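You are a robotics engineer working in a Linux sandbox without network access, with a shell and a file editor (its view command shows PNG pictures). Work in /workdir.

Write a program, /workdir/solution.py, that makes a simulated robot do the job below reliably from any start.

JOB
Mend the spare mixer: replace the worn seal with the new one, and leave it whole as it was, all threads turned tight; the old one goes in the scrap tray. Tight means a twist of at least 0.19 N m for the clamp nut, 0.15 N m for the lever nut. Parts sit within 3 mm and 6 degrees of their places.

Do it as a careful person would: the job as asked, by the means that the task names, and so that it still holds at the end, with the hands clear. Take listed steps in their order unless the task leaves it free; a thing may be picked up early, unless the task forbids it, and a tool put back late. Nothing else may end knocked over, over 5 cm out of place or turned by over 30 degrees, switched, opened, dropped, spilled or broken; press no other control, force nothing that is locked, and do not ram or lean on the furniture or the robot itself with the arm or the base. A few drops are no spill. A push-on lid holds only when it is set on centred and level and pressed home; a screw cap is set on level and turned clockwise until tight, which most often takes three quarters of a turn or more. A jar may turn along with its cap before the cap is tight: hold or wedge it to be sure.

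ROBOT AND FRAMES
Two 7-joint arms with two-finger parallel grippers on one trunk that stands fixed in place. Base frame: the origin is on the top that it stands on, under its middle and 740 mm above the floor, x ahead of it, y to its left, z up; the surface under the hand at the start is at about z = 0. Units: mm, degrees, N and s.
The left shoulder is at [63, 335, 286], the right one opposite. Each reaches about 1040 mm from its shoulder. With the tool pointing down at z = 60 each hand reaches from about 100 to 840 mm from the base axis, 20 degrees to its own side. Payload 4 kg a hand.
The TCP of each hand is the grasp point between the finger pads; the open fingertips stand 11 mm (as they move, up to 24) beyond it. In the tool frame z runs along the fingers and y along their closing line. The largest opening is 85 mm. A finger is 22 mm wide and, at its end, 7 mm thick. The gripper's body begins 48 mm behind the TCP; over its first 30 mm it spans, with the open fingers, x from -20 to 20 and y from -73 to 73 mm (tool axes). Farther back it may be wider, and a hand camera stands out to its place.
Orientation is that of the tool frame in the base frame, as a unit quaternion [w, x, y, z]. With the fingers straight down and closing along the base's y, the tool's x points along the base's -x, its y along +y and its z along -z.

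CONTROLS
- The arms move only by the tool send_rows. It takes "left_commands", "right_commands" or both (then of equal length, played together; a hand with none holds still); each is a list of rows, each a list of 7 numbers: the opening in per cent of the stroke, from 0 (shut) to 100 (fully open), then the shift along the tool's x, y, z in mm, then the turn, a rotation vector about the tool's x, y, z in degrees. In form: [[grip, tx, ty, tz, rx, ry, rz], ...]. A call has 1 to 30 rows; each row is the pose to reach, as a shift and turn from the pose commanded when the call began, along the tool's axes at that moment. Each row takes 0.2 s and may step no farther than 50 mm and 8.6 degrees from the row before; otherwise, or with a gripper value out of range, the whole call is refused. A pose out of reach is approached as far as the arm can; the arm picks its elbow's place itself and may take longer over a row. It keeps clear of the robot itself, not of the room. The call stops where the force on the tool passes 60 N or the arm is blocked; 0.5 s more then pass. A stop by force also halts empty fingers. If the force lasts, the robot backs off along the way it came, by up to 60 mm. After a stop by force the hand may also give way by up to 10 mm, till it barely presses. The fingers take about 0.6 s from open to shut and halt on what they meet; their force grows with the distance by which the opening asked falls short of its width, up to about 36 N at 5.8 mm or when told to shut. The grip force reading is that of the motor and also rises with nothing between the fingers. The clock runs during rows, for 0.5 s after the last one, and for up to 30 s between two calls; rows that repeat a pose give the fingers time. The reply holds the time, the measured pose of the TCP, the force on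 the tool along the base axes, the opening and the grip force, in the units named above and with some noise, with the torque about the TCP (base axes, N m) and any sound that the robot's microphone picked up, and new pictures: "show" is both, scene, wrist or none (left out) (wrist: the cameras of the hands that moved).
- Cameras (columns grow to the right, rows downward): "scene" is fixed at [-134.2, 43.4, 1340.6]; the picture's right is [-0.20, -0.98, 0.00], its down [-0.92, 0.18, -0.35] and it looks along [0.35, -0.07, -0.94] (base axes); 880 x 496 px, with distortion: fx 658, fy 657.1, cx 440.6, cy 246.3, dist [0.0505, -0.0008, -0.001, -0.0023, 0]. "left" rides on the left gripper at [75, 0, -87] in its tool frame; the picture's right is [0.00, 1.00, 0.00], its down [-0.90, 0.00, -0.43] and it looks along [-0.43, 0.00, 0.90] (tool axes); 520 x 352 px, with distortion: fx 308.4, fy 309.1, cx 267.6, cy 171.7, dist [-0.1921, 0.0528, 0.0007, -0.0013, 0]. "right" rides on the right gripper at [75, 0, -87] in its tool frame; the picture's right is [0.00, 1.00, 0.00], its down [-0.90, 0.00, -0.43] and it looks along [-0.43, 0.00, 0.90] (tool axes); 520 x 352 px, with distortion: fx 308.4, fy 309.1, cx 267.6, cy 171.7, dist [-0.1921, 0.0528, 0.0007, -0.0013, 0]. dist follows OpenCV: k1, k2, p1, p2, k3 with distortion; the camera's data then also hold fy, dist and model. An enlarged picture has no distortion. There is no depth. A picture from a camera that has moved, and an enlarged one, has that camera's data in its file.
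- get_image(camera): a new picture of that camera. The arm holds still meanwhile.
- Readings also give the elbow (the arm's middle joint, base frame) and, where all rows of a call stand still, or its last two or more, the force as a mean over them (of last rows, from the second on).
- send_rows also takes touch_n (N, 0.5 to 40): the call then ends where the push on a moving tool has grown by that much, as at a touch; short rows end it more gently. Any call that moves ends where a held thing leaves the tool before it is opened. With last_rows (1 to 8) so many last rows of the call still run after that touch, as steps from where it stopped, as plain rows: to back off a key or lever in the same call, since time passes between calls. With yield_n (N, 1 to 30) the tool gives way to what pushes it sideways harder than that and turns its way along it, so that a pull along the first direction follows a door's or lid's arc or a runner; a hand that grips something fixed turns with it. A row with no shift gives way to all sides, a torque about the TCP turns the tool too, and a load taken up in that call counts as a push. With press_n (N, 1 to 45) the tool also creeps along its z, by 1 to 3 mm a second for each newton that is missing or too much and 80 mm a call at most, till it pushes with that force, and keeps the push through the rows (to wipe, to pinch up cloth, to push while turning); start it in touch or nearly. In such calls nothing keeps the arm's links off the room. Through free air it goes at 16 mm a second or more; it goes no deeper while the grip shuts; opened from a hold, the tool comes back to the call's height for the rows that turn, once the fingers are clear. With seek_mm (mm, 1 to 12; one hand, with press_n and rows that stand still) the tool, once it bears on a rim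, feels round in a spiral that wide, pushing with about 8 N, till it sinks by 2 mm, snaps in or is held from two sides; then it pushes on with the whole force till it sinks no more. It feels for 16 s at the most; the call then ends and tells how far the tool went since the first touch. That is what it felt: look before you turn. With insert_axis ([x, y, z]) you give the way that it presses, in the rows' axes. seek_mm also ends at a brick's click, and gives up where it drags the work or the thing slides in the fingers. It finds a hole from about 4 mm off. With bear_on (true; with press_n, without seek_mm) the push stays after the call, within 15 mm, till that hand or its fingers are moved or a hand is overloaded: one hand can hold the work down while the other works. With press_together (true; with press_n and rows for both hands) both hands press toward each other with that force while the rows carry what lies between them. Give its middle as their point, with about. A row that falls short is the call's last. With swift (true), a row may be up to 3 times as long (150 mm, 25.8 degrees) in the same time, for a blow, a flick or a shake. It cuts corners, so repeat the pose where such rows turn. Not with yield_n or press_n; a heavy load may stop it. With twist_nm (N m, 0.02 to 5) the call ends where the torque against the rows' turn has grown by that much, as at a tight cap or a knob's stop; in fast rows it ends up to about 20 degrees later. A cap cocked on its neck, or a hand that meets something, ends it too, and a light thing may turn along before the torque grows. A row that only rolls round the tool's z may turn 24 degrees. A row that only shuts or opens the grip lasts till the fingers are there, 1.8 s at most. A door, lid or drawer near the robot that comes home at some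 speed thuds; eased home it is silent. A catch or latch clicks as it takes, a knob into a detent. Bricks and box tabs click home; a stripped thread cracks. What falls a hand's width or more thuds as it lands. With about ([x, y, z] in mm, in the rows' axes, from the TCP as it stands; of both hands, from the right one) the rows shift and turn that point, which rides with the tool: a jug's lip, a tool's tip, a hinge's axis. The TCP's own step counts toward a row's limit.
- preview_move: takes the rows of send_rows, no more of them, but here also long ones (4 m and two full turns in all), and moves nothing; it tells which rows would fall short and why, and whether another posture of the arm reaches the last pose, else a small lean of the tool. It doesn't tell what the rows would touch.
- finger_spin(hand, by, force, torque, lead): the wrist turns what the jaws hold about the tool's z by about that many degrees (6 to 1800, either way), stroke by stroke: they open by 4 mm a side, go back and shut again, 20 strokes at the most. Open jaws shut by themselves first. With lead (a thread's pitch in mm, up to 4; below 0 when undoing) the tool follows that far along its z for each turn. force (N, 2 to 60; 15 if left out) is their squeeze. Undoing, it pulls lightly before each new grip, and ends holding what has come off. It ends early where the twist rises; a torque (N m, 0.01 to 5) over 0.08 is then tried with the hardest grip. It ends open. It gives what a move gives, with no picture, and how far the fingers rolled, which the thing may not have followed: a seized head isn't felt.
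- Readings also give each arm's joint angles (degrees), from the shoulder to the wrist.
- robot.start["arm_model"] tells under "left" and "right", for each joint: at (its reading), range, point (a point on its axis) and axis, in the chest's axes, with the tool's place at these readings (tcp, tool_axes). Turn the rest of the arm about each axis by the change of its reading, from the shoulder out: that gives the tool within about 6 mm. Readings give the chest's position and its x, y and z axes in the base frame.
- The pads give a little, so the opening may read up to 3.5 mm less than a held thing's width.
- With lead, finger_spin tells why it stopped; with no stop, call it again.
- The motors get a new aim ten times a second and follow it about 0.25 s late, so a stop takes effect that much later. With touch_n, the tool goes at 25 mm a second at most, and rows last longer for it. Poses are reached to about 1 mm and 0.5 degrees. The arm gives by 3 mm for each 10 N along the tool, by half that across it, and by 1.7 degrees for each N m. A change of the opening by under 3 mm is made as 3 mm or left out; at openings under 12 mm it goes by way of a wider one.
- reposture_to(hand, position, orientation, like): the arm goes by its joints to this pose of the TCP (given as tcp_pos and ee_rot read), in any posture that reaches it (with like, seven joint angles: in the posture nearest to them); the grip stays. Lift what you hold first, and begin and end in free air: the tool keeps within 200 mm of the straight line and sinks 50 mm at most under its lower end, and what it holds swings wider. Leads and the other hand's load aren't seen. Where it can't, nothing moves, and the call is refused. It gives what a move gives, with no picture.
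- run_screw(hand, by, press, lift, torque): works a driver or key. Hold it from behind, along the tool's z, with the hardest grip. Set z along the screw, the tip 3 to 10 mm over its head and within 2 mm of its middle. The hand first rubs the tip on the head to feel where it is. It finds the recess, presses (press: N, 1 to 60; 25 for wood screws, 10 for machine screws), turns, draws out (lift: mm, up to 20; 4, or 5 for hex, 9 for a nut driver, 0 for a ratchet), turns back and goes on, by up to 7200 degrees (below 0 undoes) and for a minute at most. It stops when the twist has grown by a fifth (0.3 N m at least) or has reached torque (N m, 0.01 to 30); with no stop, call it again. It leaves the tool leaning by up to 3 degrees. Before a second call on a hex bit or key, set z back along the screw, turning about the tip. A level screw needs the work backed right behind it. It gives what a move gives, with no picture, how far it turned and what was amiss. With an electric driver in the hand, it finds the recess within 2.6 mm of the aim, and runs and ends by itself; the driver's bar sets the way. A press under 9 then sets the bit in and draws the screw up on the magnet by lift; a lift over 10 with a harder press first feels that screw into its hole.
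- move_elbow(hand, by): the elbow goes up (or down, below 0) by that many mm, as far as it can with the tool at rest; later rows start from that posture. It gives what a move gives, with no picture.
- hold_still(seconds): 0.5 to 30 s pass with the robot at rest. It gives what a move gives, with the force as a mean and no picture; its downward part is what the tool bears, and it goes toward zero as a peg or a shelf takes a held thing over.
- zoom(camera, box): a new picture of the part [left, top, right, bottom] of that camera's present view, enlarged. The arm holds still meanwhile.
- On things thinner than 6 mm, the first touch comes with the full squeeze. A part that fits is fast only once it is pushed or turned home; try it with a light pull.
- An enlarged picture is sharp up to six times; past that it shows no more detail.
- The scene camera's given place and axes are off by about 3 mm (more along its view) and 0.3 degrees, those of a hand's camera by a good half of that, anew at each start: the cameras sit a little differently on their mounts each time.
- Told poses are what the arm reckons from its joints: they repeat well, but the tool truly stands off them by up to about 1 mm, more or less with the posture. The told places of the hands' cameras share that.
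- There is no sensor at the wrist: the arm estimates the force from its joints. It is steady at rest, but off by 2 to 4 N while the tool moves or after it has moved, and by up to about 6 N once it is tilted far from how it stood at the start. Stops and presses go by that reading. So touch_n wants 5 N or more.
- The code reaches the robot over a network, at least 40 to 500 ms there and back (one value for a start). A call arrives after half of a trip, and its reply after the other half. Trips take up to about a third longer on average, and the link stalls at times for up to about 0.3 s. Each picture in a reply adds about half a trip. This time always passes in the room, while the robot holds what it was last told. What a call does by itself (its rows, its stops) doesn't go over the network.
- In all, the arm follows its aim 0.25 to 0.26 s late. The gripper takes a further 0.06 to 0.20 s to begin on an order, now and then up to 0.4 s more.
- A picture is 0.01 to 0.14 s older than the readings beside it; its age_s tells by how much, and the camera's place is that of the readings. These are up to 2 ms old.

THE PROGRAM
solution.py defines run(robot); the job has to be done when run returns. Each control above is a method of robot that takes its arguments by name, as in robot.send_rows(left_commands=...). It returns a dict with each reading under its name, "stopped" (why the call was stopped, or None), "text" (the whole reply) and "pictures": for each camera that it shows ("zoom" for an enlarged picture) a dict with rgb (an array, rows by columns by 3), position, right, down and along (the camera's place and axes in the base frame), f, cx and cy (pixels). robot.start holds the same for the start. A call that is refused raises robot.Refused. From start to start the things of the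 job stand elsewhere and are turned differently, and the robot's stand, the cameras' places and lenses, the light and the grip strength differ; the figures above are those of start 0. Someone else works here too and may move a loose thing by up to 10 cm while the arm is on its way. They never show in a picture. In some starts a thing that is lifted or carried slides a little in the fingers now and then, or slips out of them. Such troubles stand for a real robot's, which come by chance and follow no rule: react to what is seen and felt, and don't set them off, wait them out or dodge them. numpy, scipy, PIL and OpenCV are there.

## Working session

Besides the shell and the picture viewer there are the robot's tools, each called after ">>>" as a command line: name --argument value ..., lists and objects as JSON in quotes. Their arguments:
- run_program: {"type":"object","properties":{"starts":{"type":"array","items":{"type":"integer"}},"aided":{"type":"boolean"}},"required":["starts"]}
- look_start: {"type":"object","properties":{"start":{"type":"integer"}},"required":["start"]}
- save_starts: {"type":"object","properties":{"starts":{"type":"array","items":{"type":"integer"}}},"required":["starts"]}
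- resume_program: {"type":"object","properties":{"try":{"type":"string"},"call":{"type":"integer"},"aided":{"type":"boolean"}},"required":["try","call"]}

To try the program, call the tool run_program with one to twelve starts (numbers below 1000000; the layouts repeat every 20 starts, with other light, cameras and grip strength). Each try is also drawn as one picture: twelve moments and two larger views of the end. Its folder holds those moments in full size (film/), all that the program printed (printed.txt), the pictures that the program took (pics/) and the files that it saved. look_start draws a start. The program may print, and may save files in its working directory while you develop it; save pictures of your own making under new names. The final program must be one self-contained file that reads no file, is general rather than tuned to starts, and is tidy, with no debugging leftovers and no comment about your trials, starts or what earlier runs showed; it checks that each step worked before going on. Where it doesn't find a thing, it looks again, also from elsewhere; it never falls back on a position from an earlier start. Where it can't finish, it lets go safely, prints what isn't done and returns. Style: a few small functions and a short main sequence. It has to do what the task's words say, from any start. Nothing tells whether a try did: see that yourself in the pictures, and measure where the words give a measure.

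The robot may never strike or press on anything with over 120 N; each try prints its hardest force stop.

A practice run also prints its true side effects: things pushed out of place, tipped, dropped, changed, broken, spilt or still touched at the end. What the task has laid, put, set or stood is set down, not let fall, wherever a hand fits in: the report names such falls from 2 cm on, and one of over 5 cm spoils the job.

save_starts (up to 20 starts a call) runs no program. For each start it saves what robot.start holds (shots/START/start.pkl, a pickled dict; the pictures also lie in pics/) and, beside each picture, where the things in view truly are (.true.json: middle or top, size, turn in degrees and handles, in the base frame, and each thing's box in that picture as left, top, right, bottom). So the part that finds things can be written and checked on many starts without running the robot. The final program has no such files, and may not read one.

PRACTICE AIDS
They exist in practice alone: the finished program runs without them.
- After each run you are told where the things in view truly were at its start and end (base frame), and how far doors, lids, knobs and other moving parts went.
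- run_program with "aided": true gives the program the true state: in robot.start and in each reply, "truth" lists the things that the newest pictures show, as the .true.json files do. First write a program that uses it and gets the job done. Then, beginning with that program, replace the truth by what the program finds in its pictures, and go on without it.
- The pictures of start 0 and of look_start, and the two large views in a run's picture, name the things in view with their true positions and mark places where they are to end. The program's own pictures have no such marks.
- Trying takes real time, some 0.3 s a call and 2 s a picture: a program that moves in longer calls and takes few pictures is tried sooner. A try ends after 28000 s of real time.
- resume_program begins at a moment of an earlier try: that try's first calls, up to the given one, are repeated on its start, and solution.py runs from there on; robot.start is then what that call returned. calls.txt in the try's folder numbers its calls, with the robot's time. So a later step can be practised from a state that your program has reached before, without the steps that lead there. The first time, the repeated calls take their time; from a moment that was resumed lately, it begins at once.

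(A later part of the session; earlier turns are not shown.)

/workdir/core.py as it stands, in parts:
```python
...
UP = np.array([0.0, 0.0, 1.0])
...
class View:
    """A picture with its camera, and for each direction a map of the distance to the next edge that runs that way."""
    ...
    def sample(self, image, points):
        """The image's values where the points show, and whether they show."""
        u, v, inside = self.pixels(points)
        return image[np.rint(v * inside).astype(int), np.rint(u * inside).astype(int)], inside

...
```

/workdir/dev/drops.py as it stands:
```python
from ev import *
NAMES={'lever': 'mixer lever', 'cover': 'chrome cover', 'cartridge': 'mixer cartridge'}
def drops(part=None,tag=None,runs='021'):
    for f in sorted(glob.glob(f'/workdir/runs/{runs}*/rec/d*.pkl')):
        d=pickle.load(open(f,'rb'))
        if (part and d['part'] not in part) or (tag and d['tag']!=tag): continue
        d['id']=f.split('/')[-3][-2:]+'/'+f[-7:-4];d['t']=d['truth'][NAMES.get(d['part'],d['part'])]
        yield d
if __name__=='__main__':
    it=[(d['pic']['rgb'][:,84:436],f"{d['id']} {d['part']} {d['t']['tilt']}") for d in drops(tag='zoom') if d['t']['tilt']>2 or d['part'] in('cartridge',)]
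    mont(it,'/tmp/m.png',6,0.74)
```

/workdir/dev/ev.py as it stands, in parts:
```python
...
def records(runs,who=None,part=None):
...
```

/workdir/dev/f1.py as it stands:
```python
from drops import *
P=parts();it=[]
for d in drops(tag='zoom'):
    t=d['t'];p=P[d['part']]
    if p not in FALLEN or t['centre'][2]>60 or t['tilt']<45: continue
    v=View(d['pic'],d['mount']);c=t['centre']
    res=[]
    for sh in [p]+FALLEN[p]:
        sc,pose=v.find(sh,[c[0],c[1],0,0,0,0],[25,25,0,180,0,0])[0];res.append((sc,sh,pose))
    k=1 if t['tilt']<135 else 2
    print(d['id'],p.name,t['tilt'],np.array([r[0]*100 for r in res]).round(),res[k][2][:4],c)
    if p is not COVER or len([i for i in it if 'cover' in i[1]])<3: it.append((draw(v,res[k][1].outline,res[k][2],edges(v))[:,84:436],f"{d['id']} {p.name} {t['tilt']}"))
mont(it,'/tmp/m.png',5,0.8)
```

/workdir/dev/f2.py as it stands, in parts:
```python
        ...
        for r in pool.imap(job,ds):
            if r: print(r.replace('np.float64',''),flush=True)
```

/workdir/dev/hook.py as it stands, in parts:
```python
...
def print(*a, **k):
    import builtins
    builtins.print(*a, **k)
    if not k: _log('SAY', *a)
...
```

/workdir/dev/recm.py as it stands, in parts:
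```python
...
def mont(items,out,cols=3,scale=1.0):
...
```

```bash
cd /workdir && grep -h "^DROP" runs/021*/log.txt | sed 's/np.float64//g' | sort -k2,3 | cut -c1-170; for r in 020_start46 020_start49 022_start103; do echo $r; grep -n -B3 -A1 -E "held thing|not seen in the fingers" runs/$r/log.txt | head -8 | cut -c1-260; done; ls runs/022_start103
```

```text
DROP cartridge from [ 280.9 -118.8  116.2] to [ 296. -120.  137.] moved 15 offaxis 16 tilt 20 yaw -59.0 [90.0, 185.0] seen True
DROP cartridge from [266.6 -16.9 116.1] to [ 52. -83.  18.] moved 225 offaxis 354 tilt 90 yaw -6.0 [-7.0, 42.0] seen True
DROP cartridge from [278.3 -21.8 117.9] to [238. 240.  18.] moved 265 offaxis 264 tilt 90 yaw 19.0 [-7.0, 42.0] seen True
DROP cartridge from [378.3 -21.8 117.5] to [378. -21. 135.] moved 1 offaxis 1 tilt 0 yaw -89.0 [93.0, 176.0] seen True
DROP clamp nut from [ 275.8 -119.5  194. ] to [  97. -253.   22.] moved 223 offaxis 225 tilt 91 yaw -44.0 [-11.0, 55.0] seen True
DROP clamp nut from [308.6 173.7 191.9] to [147. 236.  22.] moved 173 offaxis 288 tilt 91 yaw -25.0 [0.0, 45.0] seen True
DROP clamp nut from [341.9  69.7 192.9] to [188. 114.  22.] moved 160 offaxis 251 tilt 91 yaw 171.0 [0.0, 45.0] seen True
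DROP clamp nut from [382.8 106.7 192.5] to [367. 613.  22.] moved 507 offaxis 634 tilt 91 yaw -131.0 [-11.0, 55.0] seen True
DROP clamp nut from [439.2 -39.9 192. ] to [449.  29.  36.] moved 70 offaxis 258 tilt 180 yaw -127.0 [4.0, 68.0] seen True
DROP cover from [243.  -91.3 191.7] to [ 229. -120.  112.] moved 32 offaxis 1 tilt 0 yaw -18.0 [77.0, 147.0] seen True
DROP cover from [291.6 -54.9 191.9] to [ 279. -100.  161.] moved 47 offaxis 20 tilt 30 yaw -8.0 [116.0, 207.0] seen True
DROP cover from [294.   75.9 191.6] to [286. 244.  35.] moved 168 offaxis 265 tilt 180 yaw 72.0 [0.0, 70.0] seen True
DROP cover from [311.5   6.7 191.5] to [304. -31.  61.] moved 38 offaxis 92 tilt 0 yaw -25.0 [26.0, 96.0] seen True
DROP cover from [324.9  42.9 192. ] to [234. -13.  27.] moved 107 offaxis 117 tilt 90 yaw -80.0 [-7.0, 62.0] seen True
DROP cover from [372.4 174.3 192.9] to [ 47. 173.  35.] moved 325 offaxis 442 tilt 180 yaw -133.0 [0.0, 70.0] seen True
DROP cover from [379.5 208.1 192.3] to [273.  32.  27.] moved 206 offaxis 119 tilt 90 yaw -51.0 [-11.0, 65.0] seen True
DROP cover from [379.7  70.2 191.7] to [382.  35.  35.] moved 35 offaxis 254 tilt 0 yaw -39.0 [0.0, 70.0] seen True
DROP cover from [387.8  58.5 191.6] to [243. -15.  35.] moved 162 offaxis 146 tilt 180 yaw -83.0 [0.0, 70.0] seen True
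DROP cover from [418.9 257.9 192. ] to [615. 544.  28.] moved 347 offaxis 657 tilt 90 yaw 15.0 [-4.0, 59.0] seen True
DROP lever from [ 374.8 -117.9  192.4] to [327. -57.  10.] moved 77 offaxis 170 tilt 174 yaw 136.0 [-10.0, 30.0] seen True
DROP lever from [300.7 139.8 191.8] to [364.  71.  29.] moved 93 offaxis 209 tilt 90 yaw -60.0 [-3.0, 61.0] seen True
DROP lever from [313.2  77.7 191.3] to [251. 178.  15.] moved 118 offaxis 200 tilt 0 yaw -72.0 [0.0, 30.0] seen True
DROP lever from [314.1  59.6 192. ] to [376.  -5.  17.] moved 90 offaxis 187 tilt 90 yaw -73.0 [-11.0, 46.0] seen True
DROP lever from [339.3 159.4 130.4] to [312. 159.  15.] moved 27 offaxis 238 tilt 0 yaw -84.0 [0.0, 30.0] seen True
DROP lever from [359.7 259.9 190.8] to [461. 330.  15.] moved 123 offaxis 395 tilt 0 yaw 78.0 [0.0, 30.0] seen True
DROP lever from [361.1  71.2 193.1] to [328.  -1.  10.] moved 79 offaxis 128 tilt 174 yaw 64.0 [-10.0, 30.0] seen True
DROP lever from [365.7 125.4 193.3] to [308. 109.  15.] moved 60 offaxis 239 tilt 0 yaw -92.0 [0.0, 30.0] seen True
DROP lever from [380.1 248.8 192.4] to [316. 227.  15.] moved 68 offaxis 256 tilt 0 yaw -127.0 [0.0, 30.0] seen True
DROP lever from [396.3 134.9 192.6] to [332. 107.  22.] moved 70 offaxis 233 tilt 3 yaw -91.0 [4.0, 40.0] seen True
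DROP lever nut from [229.9  40.5 191.3] to [220.  47.  13.] moved 12 offaxis 176 tilt 90 yaw 92.0 [0.0, 26.0] seen True
DROP lever nut from [260.7 -13.8 191.8] to [266.  35.   8.] moved 49 offaxis 155 tilt 0 yaw 131.0 [0.0, 15.0] seen True
DROP lever nut from [296.9  41.8 191.2] to [84. 81.  8.] moved 216 offaxis 220 tilt 180 yaw 8.0 [0.0, 15.0] seen True
DROP lever nut from [305.5  72.5 191.3] to [338. 294.  13.] moved 224 offaxis 320 tilt 90 yaw 178.0 [-3.0, 29.0] seen True
DROP lever nut from [310.  -69.7 193.1] to [308. -67.   8.] moved 3 offaxis 168 tilt 0 yaw 82.0 [0.0, 15.0] seen True
DROP lever nut from [327.7 -69.7 191.8] to [328. -69. 180.] moved 1 offaxis 1 tilt 0 yaw 122.0 [173.0, 188.0] seen True
DROP lever nut from [329.1 -18.9 192. ] to [316.  -2. 174.] moved 21 offaxis 21 tilt 4 yaw 125.0 [166.0, 183.0] seen True
DROP lever nut from [339.5 140.1 191.1] to [341. 153.  13.] moved 13 offaxis 178 tilt 90 yaw 166.0 [-3.0, 29.0] seen True
DROP lever nut from [342.6 112.9 191.4] to [263.  90.  12.] moved 83 offaxis 214 tilt 0 yaw 95.0 [4.0, 19.0] seen True
DROP lever nut from [348.2  38.9 191.6] to [340.  24.   8.] moved 17 offaxis 156 tilt 0 yaw 128.0 [0.0, 15.0] seen True
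DROP lever nut from [364.3 -17.6 191.6] to [345.  86.   8.] moved 105 offaxis 208 tilt 180 yaw -129.0 [0.0, 15.0] seen True
DROP lever nut from [366.1  71.  191.7] to [369.  24.   8.] moved 47 offaxis 94 tilt 0 yaw 109.0 [0.0, 15.0] seen True
DROP worn seal from [ 379.3 -219.5  117.6] to [ 379. -220.   90.] moved 1 offaxis 1 tilt 0 yaw -91.0 [86.0, 93.0] seen True
020_start46
95-   >> heard: pop
96-[74] t=202.7 take_off l  p=[330.0, -70.7, 252.5] F=[1.4, 0.6, -2.6] Mz=-0.11 w=54.5 gf=27.9 j=[81, 29, 40, 83, -19, 74, 17] 
97-== park cover t=202.7 call=74
98:[75] t=204.5 travel l  p=[373.0, 23.8, 252.6] F=[-0.5, 0.0, -2.3] Mz=-0.07 w=41.5 gf=2.1 j=[76, 24, 46, 93, -18, 70, 15] STOP stopped in row 4 (left hand): the held thing left the tool; the commanded pose is now the 
99-   >> heard: thud
--
118-    ~~~~~~~~~~~~~~~~~~~~~~~~~~~~~~~~~~~~~~~~~~~~~~~~~~~~~~~~~~~~^^
119-  File "solution.py", line 338, in run
020_start49
93-[71] t=175.1 take_off l  p=[377.5, -119.6, 217.1] F=[-0.9, -0.1, -0.1] Mz=0.0 w=69.1 gf=0.2 j=[74, 39, 38, 72, -24, 75, 18] 
94-[72] t=177.1 take_off l  p=[377.8, -119.5, 136.1] F=[0.8, 0.1, 1.6] Mz=0.15 w=69.1 gf=0.1 j=[74, 44, 36, 79, -27, 64, 21] 
95-[73] t=178.7 close_on l  p=[378.6, -119.1, 136.4] F=[2.4, 0.5, 0.2] Mz=0.08 w=54.7 gf=32.4 j=[74, 44, 36, 79, -27, 64, 20] 
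96:[74] t=182.3 take_off l  p=[378.5, -119.4, 252.3] F=[-0.1, 0.2, -0.4] Mz=-0.02 w=16.3 gf=2.5 j=[74, 38, 38, 68, -23, 81, 17] STOP stopped in row 14 (left hand): the held thing left the tool; the commanded pose is now the
97-   >> heard: pop
--
110-    ~~~~~~~~~~~~~~~~~~~~~~~~~~~~~~~~~~~~~~~~~~~~~~~~~~~~~~~~~~~~~~~~~^^
111-  File "solution.py", line 338, in run
022_start103
160-[122] t=314.4 set_down l  p=[290.3, 10.7, 132.9] F=[-0.2, -1.1, 1.1] Mz=-0.01 w=35.1 gf=41.7 j=[86, 29, 45, 112, -27, 49, -25] 
161-   >> 1.10 times; it has an f, cx and cy of its own
162-  FIND 123 measure_hold cartridge [0.28, 0.28, 0.28] [  -2.2    0.4  -51.1 -131.5    0.3    1.9] err=[ 14.  -94.9 105.3] 37.3 tilt=90.0 0.5s
163:SAY cartridge: the cartridge is not seen in the fingers
164-== back_off cartridge t=314.4 call=123
--
167-[125] t=319.4 travel l  p=[290.8, 9.3, 156.2] F=[0.9, -1.2, 0.2] Mz=-0.01 w=35.1 gf=41.9 j=[87, 27, 47, 110, -25, 53, -28] 
168-[126] t=320.2 set_down l  p=[290.0, 10.4, 134.5] F=[-0.6, 1.4, 0.4] Mz=-0.07 w=35.1 gf=41.9 j=[86, 29, 45, 112, -27, 49, -26] 
calls.txt
film
film.png
log.txt
pics
printed.txt
rec
solution.py
state
```

```bash
cd /workdir/dev && time python3 f1.py
```

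```text
60/089 cover 90 [11. 57. 13.] [241.9 -12.    0.    9.2] [234.0, -13.0, 27.0]
64/055 lever nut 90 [20. 63. 26.] [222.6  50.4   0.    1.8] [220.0, 47.0, 13.0]
70/129 clamp nut 180 [30. 23. 69.] [447.5  31.    0.  -33.3] [449.0, 29.0, 36.0]
70/146 cartridge 90 [20. 64.] [ 53.3 -64.8   0.  -96.3] [52.0, -83.0, 18.0]
74/090 cover 180 [63. 27. 76.] [242.7 -14.    0.    0. ] [243.0, -15.0, 35.0]
75/056 lever nut 180 [51. 33.  0.] [345.  86.   0.   0.] [345.0, 86.0, 8.0]
76/055 lever nut 90 [ 0. 69. 27.] [ 340.3  147.     0.  -104.1] [341.0, 153.0, 13.0]
76/083 cover 90 [17. 56. 17.] [ 267.7   26.6    0.  -140.4] [273.0, 32.0, 27.0]
76/117 clamp nut 91 [14. 54. 13.] [361.7 615.6   0.  137.4] [367.0, 613.0, 22.0]
real	0m14.212s
user	0m13.963s
sys	0m0.204s
```

View /tmp/m.png

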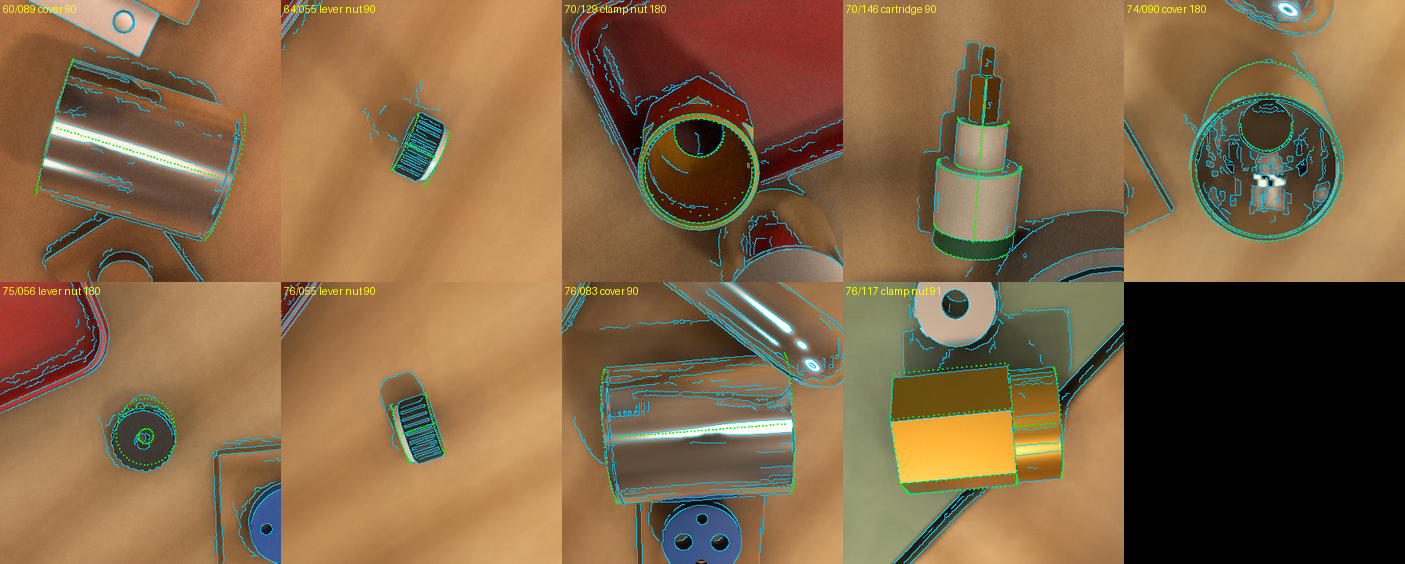

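```bash
cd /workdir/dev && cat > f3.py <<'E'
from drops import *
it=[(d['pic']['rgb'][76:276,160:360],f"{d['id']} {d['t']['tilt']}") for d in drops(tag='zoom',part=['lever nut'])]
it+=[(cv2.resize(d['pic']['rgb'][:,84:436],(200,200)),f"{d['id']} {d['t']['tilt']}") for d in drops(tag='zoom',part=['lever'])]
mont(it,'/tmp/m2.png',7,1)
E
python3 f3.py; cat recm.py
```

```text
import sys,pickle,glob,numpy as np
from PIL import Image,ImageDraw
def mont(items,out,cols=3,scale=1.0):
    ims=[Image.fromarray(a) for a,_ in items]
    w=int(max(i.width for i in ims)*scale);h=int(max(i.height for i in ims)*scale)
    rows=(len(ims)+cols-1)//cols
    W=Image.new('RGB',(w*cols,h*rows))
    for k,(i,(_,t)) in enumerate(zip(ims,items)):
        i=i.resize((int(i.width*scale),int(i.height*scale)),Image.LANCZOS)
        ImageDraw.Draw(i).text((3,3),t,fill=(255,255,0))
        W.paste(i,(w*(k%cols),h*(k//cols)))
    W.save(out)
if __name__=='__main__':
    fs=sys.argv[4:]
    mont([(pickle.load(open(f,'rb'))['pic']['rgb'],f.split('/')[-1][:-4]) for f in fs],sys.argv[1],int(sys.argv[2]),float(sys.argv[3]))
```

View /tmp/m2.png

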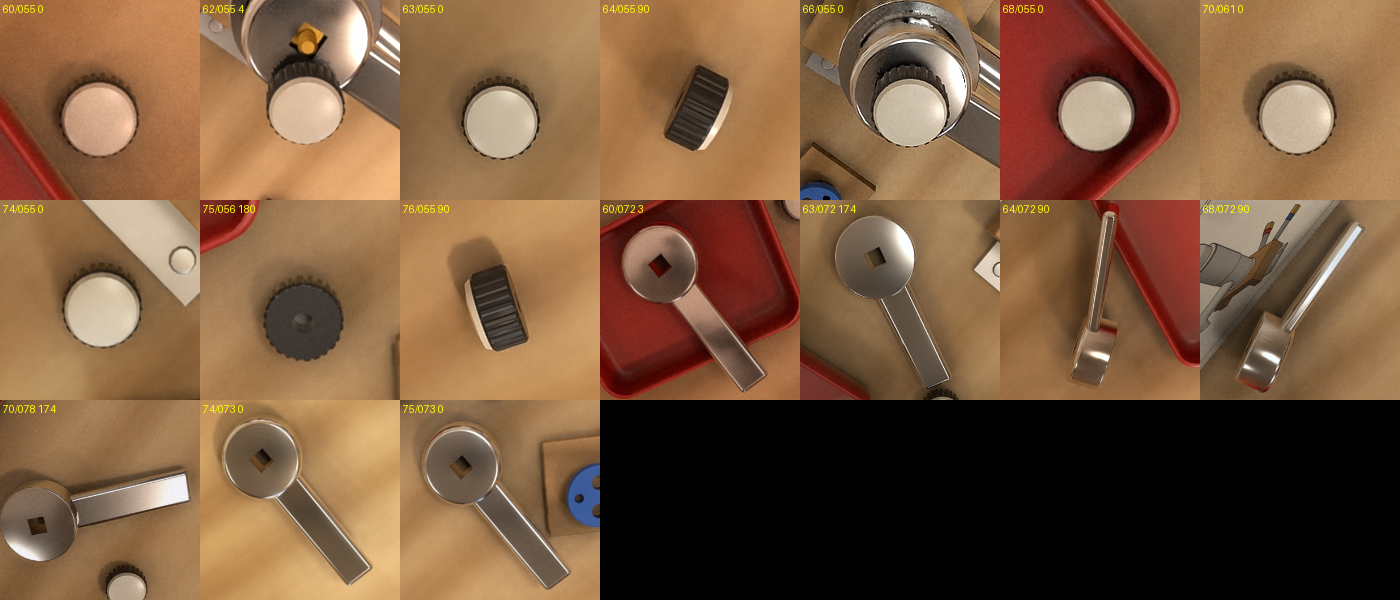

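```bash
cd /workdir && grep -v "^   >>" runs/022_start101/log.txt | cut -c1-200 | awk '/== move cover park/{p=1} p' | sed -n 1,40p; grep -h -E "snap|put_on.*touch_n|snap_on" runs/022_start1{00,10,14}/log.txt | grep -E -B1 "snap" | cut -c1-170 | head -40
```

```text
== move cover park t=185.1 call=69
== take_off cover t=185.1 call=69
[70] t=189.4 travel l  p=[278.2, -20.4, 211.5] F=[0.5, -1.1, 1.1] Mz=-0.02 w=85.1 gf=0.0 j=[92, 24, 48, 102, -20, 62, 21] 
[71] t=190.6 inspect l  p=[279.2, -19.4, 216.4] F=[-0.1, -1.3, -2.3] Mz=-0.24 w=85.1 gf=0.0 j=[92, 23, 48, 101, -19, 63, 21] 
  FIND 72 inspect cover [0.66, 0.66] [277.6 -18.9  76.1 179.6   0.    0. ] err=[-1.4  1.1  0.1] 0.0 tilt=0.0 0.2s
[73] t=192.7 reach_down l  p=[279.2, -19.2, 216.2] F=[0.0, -1.4, -2.4] Mz=-0.25 w=69.2 gf=0.0 j=[92, 23, 48, 101, -19, 63, 21] 
[74] t=193.9 reach_down l  p=[279.0, -19.3, 176.3] F=[-0.7, -0.6, 1.1] Mz=0.03 w=69.2 gf=0.0 j=[89, 26, 45, 105, -22, 57, 23] 
[75] t=196.5 reach_down l {'touch_n': 7} p=[278.8, -19.3, 135.8] F=[-0.5, 0.4, 0.7] Mz=0.18 w=69.2 gf=0.0 j=[88, 30, 43, 108, -27, 51, 27] 
[76] t=198.3 close_on l  p=[278.6, -19.5, 136.1] F=[-0.6, 0.8, 0.8] Mz=0.11 w=54.8 gf=37.6 j=[88, 30, 43, 108, -27, 51, 27] 
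== park cover t=198.3 call=76
[77] t=204.8 travel l  p=[351.5, 449.9, 251.9] F=[-1.6, -0.3, -1.4] Mz=-0.03 w=54.8 gf=37.1 j=[87, -14, 99, 114, 15, 64, 6] 
[78] t=207.0 set_down l  p=[351.7, 450.2, 153.0] F=[-1.3, -0.5, -0.2] Mz=0.02 w=54.8 gf=37.0 j=[105, -25, 115, 124, 31, 48, -8] 
  FIND 79 measure_hold cover [0.81, 0.8, 0.79] [  -1.3    0.8  -60.  -122.     0.2    0.1] err=[-1.6  1.  -0. ] 0.0 tilt=0.0 0.3s
  FIND 79 measure_hold cover [0.79] [  -1.2    0.8  -60.1 -122.     0.2    0. ] err=[-1.5  1.  -0.1] 0.0 tilt=0.0 0.1s
[80] t=209.5 set_down l  p=[351.5, 448.4, 151.5] F=[-0.8, 0.3, -0.5] Mz=0.05 w=54.8 gf=37.5 j=[105, -24, 116, 124, 29, 47, -7] 
[81] t=214.3 set_down l {'touch_n': 7} p=[351.3, 449.2, 60.1] F=[-1.0, -0.8, 1.5] Mz=0.05 w=54.8 gf=37.0 j=[120, -35, 134, 131, 49, 32, -25] STOP stopped in row 20 (left hand): the force on the tool c
[82] t=215.6 set_down l {'touch_n': 7} p=[351.4, 449.5, 60.1] F=[-0.5, 0.5, 1.0] Mz=0.03 w=54.8 gf=37.4 j=[120, -35, 134, 131, 49, 32, -25] STOP stopped in row 2 (left hand): the force on the tool cha
[83] t=216.5 release l  p=[351.4, 449.4, 60.0] F=[-0.6, 0.3, 0.5] Mz=0.03 w=68.8 gf=0.1 j=[120, -35, 134, 131, 49, 32, -25] 
[84] t=217.8 set_down l  p=[351.3, 449.0, 100.1] F=[0.2, -0.2, -1.2] Mz=-0.27 w=68.8 gf=0.0 j=[113, -31, 125, 129, 41, 39, -18] 
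== move clamp nut park t=217.8 call=84
== take_off clamp nut t=217.8 call=84
[85] t=222.5 travel l  p=[287.3, 40.5, 211.6] F=[-1.2, 1.0, -0.7] Mz=-0.02 w=84.7 gf=0.1 j=[175, -39, 94, 110, 41, 71, -44] 
SAY clamp nut: the left arm did not get there: it fell short
== back_off clamp nut t=222.5 call=85
[86] t=224.5 back_off l  p=[287.4, 41.2, 236.3] F=[-1.3, -1.4, -0.5] Mz=-0.17 w=85.1 gf=0.1 j=[173, -37, 91, 107, 39, 74, -42] 
== take_off clamp nut t=224.5 call=86
[87] t=225.5 travel l  p=[286.4, 31.8, 236.6] F=[-1.1, 1.1, -1.8] Mz=-0.17 w=85.1 gf=0.1 j=[175, -34, 96, 106, 36, 72, -38] 
SAY clamp nut: the left arm did not get there: it fell short
== back_off clamp nut t=225.5 call=87
[88] t=228.0 back_off l  p=[287.8, 33.5, 236.6] F=[-1.0, 0.1, 1.0] Mz=0.0 w=84.7 gf=0.0 j=[175, -35, 95, 106, 37, 73, -39] 
== take_off clamp nut t=228.0 call=88
[89] t=229.0 travel l  p=[287.8, 33.4, 236.7] F=[-1.2, 0.2, 1.0] Mz=0.01 w=84.7 gf=0.1 j=[175, -35, 95, 106, 37, 73, -39] 
SAY clamp nut: the left arm did not get there: it fell short
== back_off clamp nut t=229.0 call=89
[90] t=231.2 back_off l  p=[287.2, 32.8, 236.2] F=[-2.2, -0.9, 2.3] Mz=0.09 w=84.7 gf=0.2 j=[175, -36, 93, 106, 38, 74, -40] 
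== take_off clamp nut t=231.2 call=90
[91] t=232.2 travel l  p=[288.6, 31.8, 236.7] F=[-0.9, -0.4, 1.2] Mz=0.02 w=84.7 gf=0.1 j=[175, -36, 93, 106, 38, 74, -40] 
SAY clamp nut: the left arm did not get there: it fell short
== back_off clamp nut t=232.2 call=91
[92] t=234.9 back_off l  p=[288.7, 32.7, 236.7] F=[0.1, -1.2, 1.7] Mz=-0.09 w=84.7 gf=0.0 j=[175, -39, 91, 106, 40, 76, -43] 
[252] t=534.1 put_on l {'touch_n': 8} p=[279.1, -120.7, 137.5] F=[-0.7, -1.1, 0.7] Mz=0.1 w=54.7 gf=31.7 j=[61, 35, -4, 89, 2, 54, -1] STOP stopped in row 2 (left hand): 
[253] t=536.3 snap_on l {'touch_n': 25} p=[278.8, -120.7, 136.1] F=[-1.1, -1.2, -2.0] Mz=0.04 w=54.7 gf=31.1 j=[61, 35, -4, 89, 3, 54, -2] STOP stopped in row 8 (left han
   >> heard: snap
--
[260] t=597.1 put_on l {'touch_n': 8} p=[378.8, -219.9, 137.1] F=[-0.6, 0.4, 0.1] Mz=-0.01 w=55.2 gf=39.9 j=[70, 54, 25, 54, -20, 74, 11] STOP stopped in row 2 (left hand
[261] t=600.0 snap_on l {'touch_n': 25} p=[378.6, -219.4, 135.6] F=[0.0, 0.0, -1.9] Mz=0.03 w=55.2 gf=39.6 j=[69, 53, 24, 56, -20, 73, 12] STOP stopped in row 9 (left han
   >> heard: snap
--
[349] t=864.6 put_on l {'touch_n': 8} p=[378.6, -69.1, 137.2] F=[0.8, -0.5, 1.0] Mz=0.04 w=55.2 gf=32.8 j=[47, 36, -5, 87, 3, 55, -2] STOP stopped in row 2 (left hand): t
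[350] t=867.2 snap_on l {'touch_n': 25} p=[379.5, -69.9, 132.5] F=[-1.7, 2.6, 18.3] Mz=0.25 w=55.2 gf=32.6 j=[47, 37, -5, 88, 3, 54, -2] 
[351] t=868.2 snap_on l {'touch_n': 15} p=[379.4, -70.0, 132.1] F=[-2.7, 2.7, 18.8] Mz=0.25 w=55.2 gf=33.0 j=[47, 37, -5, 88, 4, 54, -2] 
SAY cover: the cover does not snap home
--
[383] t=934.3 put_on l {'touch_n': 8} p=[379.4, -69.8, 137.4] F=[-1.8, -1.1, 0.9] Mz=-0.05 w=54.9 gf=32.9 j=[47, 37, -6, 87, 5, 56, -3] STOP stopped in row 2 (left hand):
[384] t=936.9 snap_on l {'touch_n': 25} p=[379.2, -69.4, 136.1] F=[-2.5, -0.1, -0.2] Mz=-0.01 w=54.9 gf=33.0 j=[47, 36, -6, 87, 5, 55, -3] STOP stopped in row 9 (left han
   >> heard: snap
```

```bash
cd /workdir/dev && cat > t1.py <<'E'
from drops import *
out=[]
for k in records('020,021,022',part=['lever nut','mixer']):
    v=k['view']
    if k['fits'][0][0]>0.5: 
        c,_=v.sample(v.rgb,k['fits'][0][1][:3]+15*UP); out.append((round(c[1]*v.gain),k['who']))
out.sort();print(out[:15],len(out))
for d in drops(part=['lever nut']):
    if d['t']['tilt']>170:
        v=View(d['pic'],d['mount']);c=np.array(d['t']['centre'])
        print(d['id'],d['tag'],[round(v.sample(v.rgb,c+[dx,0,7])[0][1]*v.gain) for dx in (-6,-3,0,3,6)])
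E
python3 t1.py
```

```text
[(91, 'measure_hold'), (98, 'measure_hold'), (102, 'calibrate'), (110, 'measure_hold'), (110, 'measure_hold'), (110, 'measure_hold'), (110, 'measure_hold'), (110, 'measure_hold'), (113, 'measure_hold'), (115, 'measure_hold'), (118, 'calibrate'), (118, 'measure_hold'), (118, 'measure_hold'), (120, 'calibrate'), (120, 'calibrate')] 252
75/051 wide [46, 26, 22, 44, 46]
75/053 wide [52, 51, 64, 58, 58]
75/055 wide [51, 50, 69, 56, 57]
75/056 zoom [61, 71, 54, 64, 63]
77/050 wide [103, 20, 7, 105, 106]
```

```bash
cd /workdir; grep -v "^   >>" runs/022_start106/log.txt | cut -c1-175 | awk '/== move cover put_on/{p=1} p' | sed -n 8,48p; echo; grep -v "^   >>" runs/022_start114/log.txt | cut -c1-175 | awk '/== move cover put_on/{p=1} p' | sed -n 12,40p
```

```text
  FIND 241 pick cover [0.83, 0.83, 0.83] [ 500.3  269.6    0.  -125.1    0.     0. ] err=[-0.7  0.6  0. ] 0.0 tilt=0.0 0.3s
[242] t=560.8 reach_down l  p=[500.1, 269.7, 110.4] F=[-0.5, 1.3, -0.4] Mz=0.0 w=69.3 gf=0.0 j=[20, 32, 19, 103, -14, 46, 10] 
[243] t=561.9 reach_down l  p=[500.2, 269.5, 99.9] F=[-0.8, 0.9, -1.0] Mz=-0.05 w=69.3 gf=0.1 j=[20, 33, 18, 104, -14, 44, 11] 
[244] t=564.2 reach_down l {'touch_n': 7} p=[500.3, 270.0, 59.2] F=[0.2, 1.1, 0.0] Mz=0.07 w=69.3 gf=0.1 j=[20, 38, 18, 106, -18, 38, 13] 
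[245] t=566.1 close_on l  p=[500.3, 270.0, 59.7] F=[0.2, 1.5, 0.3] Mz=0.06 w=55.2 gf=30.0 j=[20, 38, 18, 106, -18, 38, 13] 
== put_on cover t=566.1 call=245
[246] t=572.1 travel l  p=[299.1, -25.5, 249.5] F=[0.0, 0.8, -1.9] Mz=-0.13 w=55.2 gf=29.5 j=[57, 19, 1, 93, 0, 66, 1] 
  FIND 247 measure_hold cover [0.81, 0.81, 0.8] [  -1.1    0.4  -60.3 -120.1    0.1   -0.1] err=[-1.3  1.7 -0.8] 0.0 tilt=0.0 0.2s
  FIND 247 measure_hold cover [0.72] [  -0.9    0.6  -59.7 -120.1    0.2    0. ] err=[-1.   1.6 -0.2] 0.0 tilt=0.0 0.1s
  FIND 248 put_on clamp nut [0.67, 0.61, 0.6] [328.4 -68.   78.5 153.4   0.    0. ] err=[-0.6  2.   0.5] -0.6 tilt=0.0 0.3s
[249] t=575.6 put_on l  p=[328.6, -68.1, 243.7] F=[-0.3, 2.1, 0.2] Mz=-0.12 w=54.9 gf=29.0 j=[57, 26, 1, 84, 0, 69, 1] 
[250] t=581.0 put_on l {'touch_n': 8} p=[328.3, -68.9, 142.4] F=[-1.0, 0.3, 0.8] Mz=-0.11 w=54.3 gf=29.0 j=[57, 32, 2, 94, -1, 53, 2] STOP stopped in row 23 (left hand): the f
[251] t=582.3 put_on l {'touch_n': 8} p=[328.3, -69.0, 142.4] F=[-1.5, 0.2, 0.9] Mz=-0.1 w=54.3 gf=28.9 j=[57, 32, 2, 94, -1, 53, 2] STOP stopped in row 3 (left hand): the for
[252] t=589.3 put_on l {'press_n': 10, 'seek_mm': 5} p=[327.7, -68.1, 142.3] F=[-0.6, 0.2, 0.5] Mz=-0.02 w=54.3 gf=28.9 j=[57, 32, 2, 95, -1, 51, 2] STOP stopped in row 8 (lef
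[253] t=606.6 put_on l {'press_n': 10, 'seek_mm': 7} p=[328.6, -67.3, 142.2] F=[-8.5, -12.4, 6.5] Mz=-0.03 w=54.3 gf=29.1 j=[55, 31, 0, 96, 0, 50, 5] 
SAY cover: the cover does not go on
== back_off cover t=606.6 call=253
[254] t=610.2 back_off l  p=[334.8, -61.8, 289.6] F=[-0.7, 0.7, -0.8] Mz=0.02 w=54.3 gf=28.6 j=[54, 24, 0, 77, 0, 78, 4] 
== park cover t=610.2 call=254
[255] t=613.2 travel l  p=[292.7, 103.5, 249.1] F=[-0.6, 0.5, -1.0] Mz=-0.04 w=54.3 gf=28.7 j=[52, 6, 9, 111, 0, 62, -42] 
[256] t=614.6 set_down l  p=[291.7, 101.3, 151.6] F=[0.2, 0.2, -0.7] Mz=-0.02 w=54.3 gf=28.9 j=[53, 15, 11, 122, -4, 42, -39] 
  FIND 257 measure_hold cover [0.79, 0.79, 0.5] [   1.3    0.7  -65.4 -120.1   -0.4   -1.8] err=[-0.6  1.  -0.8] 0.0 tilt=2.0 0.3s
[258] t=616.4 set_down l  p=[291.3, 99.7, 156.6] F=[0.4, 0.2, -2.1] Mz=0.05 w=54.3 gf=29.1 j=[52, 15, 10, 120, -5, 46, -37] 
[259] t=620.5 set_down l {'touch_n': 7} p=[290.3, 99.8, 83.1] F=[-2.0, 1.1, 2.1] Mz=-0.03 w=54.3 gf=28.9 j=[50, 25, 8, 125, -9, 31, -34] STOP stopped in row 17 (left hand): th
[260] t=621.9 set_down l {'touch_n': 7} p=[290.6, 99.5, 83.1] F=[-1.0, 1.3, 1.5] Mz=-0.11 w=54.3 gf=28.9 j=[50, 25, 8, 125, -8, 31, -34] STOP stopped in row 2 (left hand): the
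SAY cover: something is in the way of the cover
== back_off cover t=621.9 call=260
[261] t=626.5 back_off l  p=[291.0, 98.6, 301.4] F=[0.2, -0.1, -0.6] Mz=-0.15 w=54.3 gf=29.1 j=[52, 4, 9, 102, -1, 74, -41] 
== park cover t=626.5 call=261
[262] t=629.4 travel l  p=[502.0, 278.4, 256.0] F=[-0.8, 0.2, -0.9] Mz=-0.04 w=54.3 gf=28.5 j=[23, 23, 24, 88, -9, 72, 3] 
[263] t=630.9 set_down l  p=[500.3, 278.4, 157.6] F=[-0.7, 0.5, 0.9] Mz=-0.05 w=54.3 gf=28.9 j=[21, 29, 21, 98, -12, 56, 5] 
  FIND 264 measure_hold cover [0.84, 0.83, 0.83] [   1.4    0.2  -65.4 -120.1   -0.4   -1.9] err=[-1.4  1.1 -0.8] 0.0 tilt=0.0 0.3s
  FIND 264 measure_hold cover [0.51, 0.51] [  -0.    -0.8  -65.4 -120.1   -1.2    0. ] err=[-2.8  0.2 -0.8] 0.0 tilt=0.0 0.1s
[265] t=632.7 set_down l  p=[499.8, 279.4, 156.0] F=[-1.6, -0.2, -1.2] Mz=-0.04 w=54.3 gf=29.0 j=[22, 28, 22, 100, -11, 53, 5] 
[266] t=637.6 set_down l {'touch_n': 7} p=[500.1, 278.7, 65.4] F=[-0.7, -0.3, -0.3] Mz=-0.09 w=54.3 gf=29.6 j=[20, 37, 19, 106, -16, 39, 9] STOP stopped in row 20 (left hand):
[267] t=638.9 set_down l {'touch_n': 7} p=[500.3, 278.9, 65.3] F=[0.1, -0.5, 0.4] Mz=-0.03 w=54.3 gf=29.3 j=[20, 37, 19, 106, -16, 39, 9] STOP stopped in row 2 (left hand): th
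[268] t=640.4 release l  p=[500.5, 279.1, 65.2] F=[0.6, 0.4, 0.3] Mz=-0.09 w=68.7 gf=0.0 j=[19, 37, 18, 106, -17, 39, 10] 
[269] t=641.8 set_down l  p=[500.6, 278.9, 100.1] F=[-0.6, 0.8, 0.2] Mz=-0.09 w=68.7 gf=0.0 j=[20, 33, 20, 104, -15, 44, 9] 
== pick cover t=641.8 call=269
[270] t=643.8 travel l  p=[529.4, 275.2, 211.3] F=[-0.4, 1.9, -0.5] Mz=-0.05 w=84.9 gf=0.1 j=[20, 27, 20, 90, -10, 64, 10] 
  FIND 271 spot cover [0.7, 0.69, 0.69] [ 500.8  280.6    0.  -121.4    0.     0. ] err=[-1.2  1.6  0. ] 0.0 tilt=0.0 0.5s

[343] t=848.1 close_on l  p=[470.5, 230.3, 60.0] F=[0.5, -0.9, -0.2] Mz=0.0 w=55.2 gf=33.1 j=[18, 35, 7, 110, -8, 34, 3] 
== put_on cover t=848.1 call=343
[344] t=853.9 travel l  p=[345.2, -28.8, 251.7] F=[0.6, 1.2, -1.0] Mz=0.07 w=55.2 gf=32.4 j=[47, 23, -6, 87, 2, 68, -1] 
  FIND 345 measure_hold cover [0.8, 0.79, 0.78] [   0.7   -0.   -59.7 -120.     0.4   -0.2] err=[-0.5  0.2 -0. ] 0.0 tilt=0.0 0.3s
  FIND 345 measure_hold cover [0.77] [   0.2   -0.   -60.  -120.     0.5    0. ] err=[-0.8  0.6 -0.3] 0.0 tilt=0.0 0.1s
  FIND 346 put_on clamp nut [0.71, 0.71, 0.53] [378.3 -70.   78.5 155.4   0.    0. ] err=[-0.7 -0.   0.5] -1.6 tilt=0.0 0.3s
[347] t=857.6 put_on l  p=[379.3, -69.1, 244.4] F=[1.4, -2.7, -1.8] Mz=0.04 w=55.2 gf=32.8 j=[47, 30, -5, 77, 2, 71, -1] 
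[348] t=863.3 put_on l {'touch_n': 8} p=[378.6, -69.1, 137.2] F=[0.9, 0.1, 1.1] Mz=0.1 w=55.2 gf=33.1 j=[47, 36, -5, 87, 3, 55, -1] STOP stopped in row 24 (left hand): the for
[349] t=864.6 put_on l {'touch_n': 8} p=[378.6, -69.1, 137.2] F=[0.8, -0.5, 1.0] Mz=0.04 w=55.2 gf=32.8 j=[47, 36, -5, 87, 3, 55, -2] STOP stopped in row 2 (left hand): the fo
[350] t=867.2 snap_on l {'touch_n': 25} p=[379.5, -69.9, 132.5] F=[-1.7, 2.6, 18.3] Mz=0.25 w=55.2 gf=32.6 j=[47, 37, -5, 88, 3, 54, -2] 
[351] t=868.2 snap_on l {'touch_n': 15} p=[379.4, -70.0, 132.1] F=[-2.7, 2.7, 18.8] Mz=0.25 w=55.2 gf=33.0 j=[47, 37, -5, 88, 4, 54, -2] 
SAY cover: the cover does not snap home
== back_off cover t=868.2 call=351
[352] t=872.5 back_off l  p=[377.4, -69.7, 296.7] F=[0.4, -1.2, -0.7] Mz=-0.02 w=55.2 gf=32.3 j=[47, 28, -6, 70, 3, 80, -1] 
== park cover t=872.5 call=352
[353] t=875.4 travel l  p=[309.5, 70.5, 250.1] F=[-1.3, -1.8, -0.6] Mz=0.0 w=55.2 gf=32.5 j=[47, 10, 1, 106, 0, 63, -44] 
[354] t=876.8 set_down l  p=[309.3, 69.9, 153.0] F=[0.0, -0.6, -1.8] Mz=0.0 w=55.2 gf=33.3 j=[46, 18, 1, 116, -1, 44, -43] 
  FIND 355 measure_hold cover [0.78, 0.74, 0.74] [  -2.5   -1.3  -55.2 -120.    -0.3    0.4] err=[-1.4 -0.9  0.8] 0.0 tilt=1.0 0.2s
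[356] t=878.5 set_down l  p=[311.9, 71.1, 145.9] F=[1.3, -1.4, -2.4] Mz=-0.03 w=55.2 gf=32.3 j=[47, 19, 1, 116, 0, 43, -45] 
[357] t=882.6 set_down l {'touch_n': 7} p=[312.2, 71.0, 73.1] F=[-0.4, -1.2, 1.2] Mz=0.12 w=55.2 gf=32.9 j=[47, 28, 1, 121, 0, 29, -44] STOP stopped in row 17 (left hand): the
[358] t=883.9 set_down l {'touch_n': 7} p=[312.2, 70.9, 73.1] F=[-0.1, -1.3, 0.8] Mz=0.18 w=55.2 gf=32.5 j=[47, 28, 1, 121, 0, 29, -44] STOP stopped in row 2 (left hand): the 
SAY cover: something is in the way of the cover
== back_off cover t=883.9 call=358
[359] t=888.5 back_off l  p=[313.0, 70.6, 291.0] F=[-2.1, -1.1, -2.7] Mz=-0.06 w=55.2 gf=32.4 j=[46, 8, 0, 99, 0, 71, -45] 
== park cover t=888.5 call=359
[360] t=891.3 travel l  p=[473.0, 230.6, 245.7] F=[-2.2, 0.1, -0.7] Mz=0.13 w=55.2 gf=32.6 j=[21, 18, 11, 95, -3, 65, -9] 
[361] t=892.7 set_down l  p=[471.4, 231.0, 148.3] F=[-0.8, -0.8, -3.1] Mz=0.21 w=55.2 gf=32.6 j=[22, 26, 11, 105, -5, 48, -7] 
  FIND 362 measure_hold cover [0.9, 0.9, 0.9] [  -2.3   -1.3  -55.  -120.    -0.2    0.8] err=[-1.3 -0.8  0.3] 0.0 tilt=0.0 0.3s
  FIND 362 measure_hold cover [0.63] [  -1.3   -1.9  -55.2 -120.    -0.6    0. ] err=[-0.3 -1.5  0. ] 0.0 tilt=0.0 0.1s
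```

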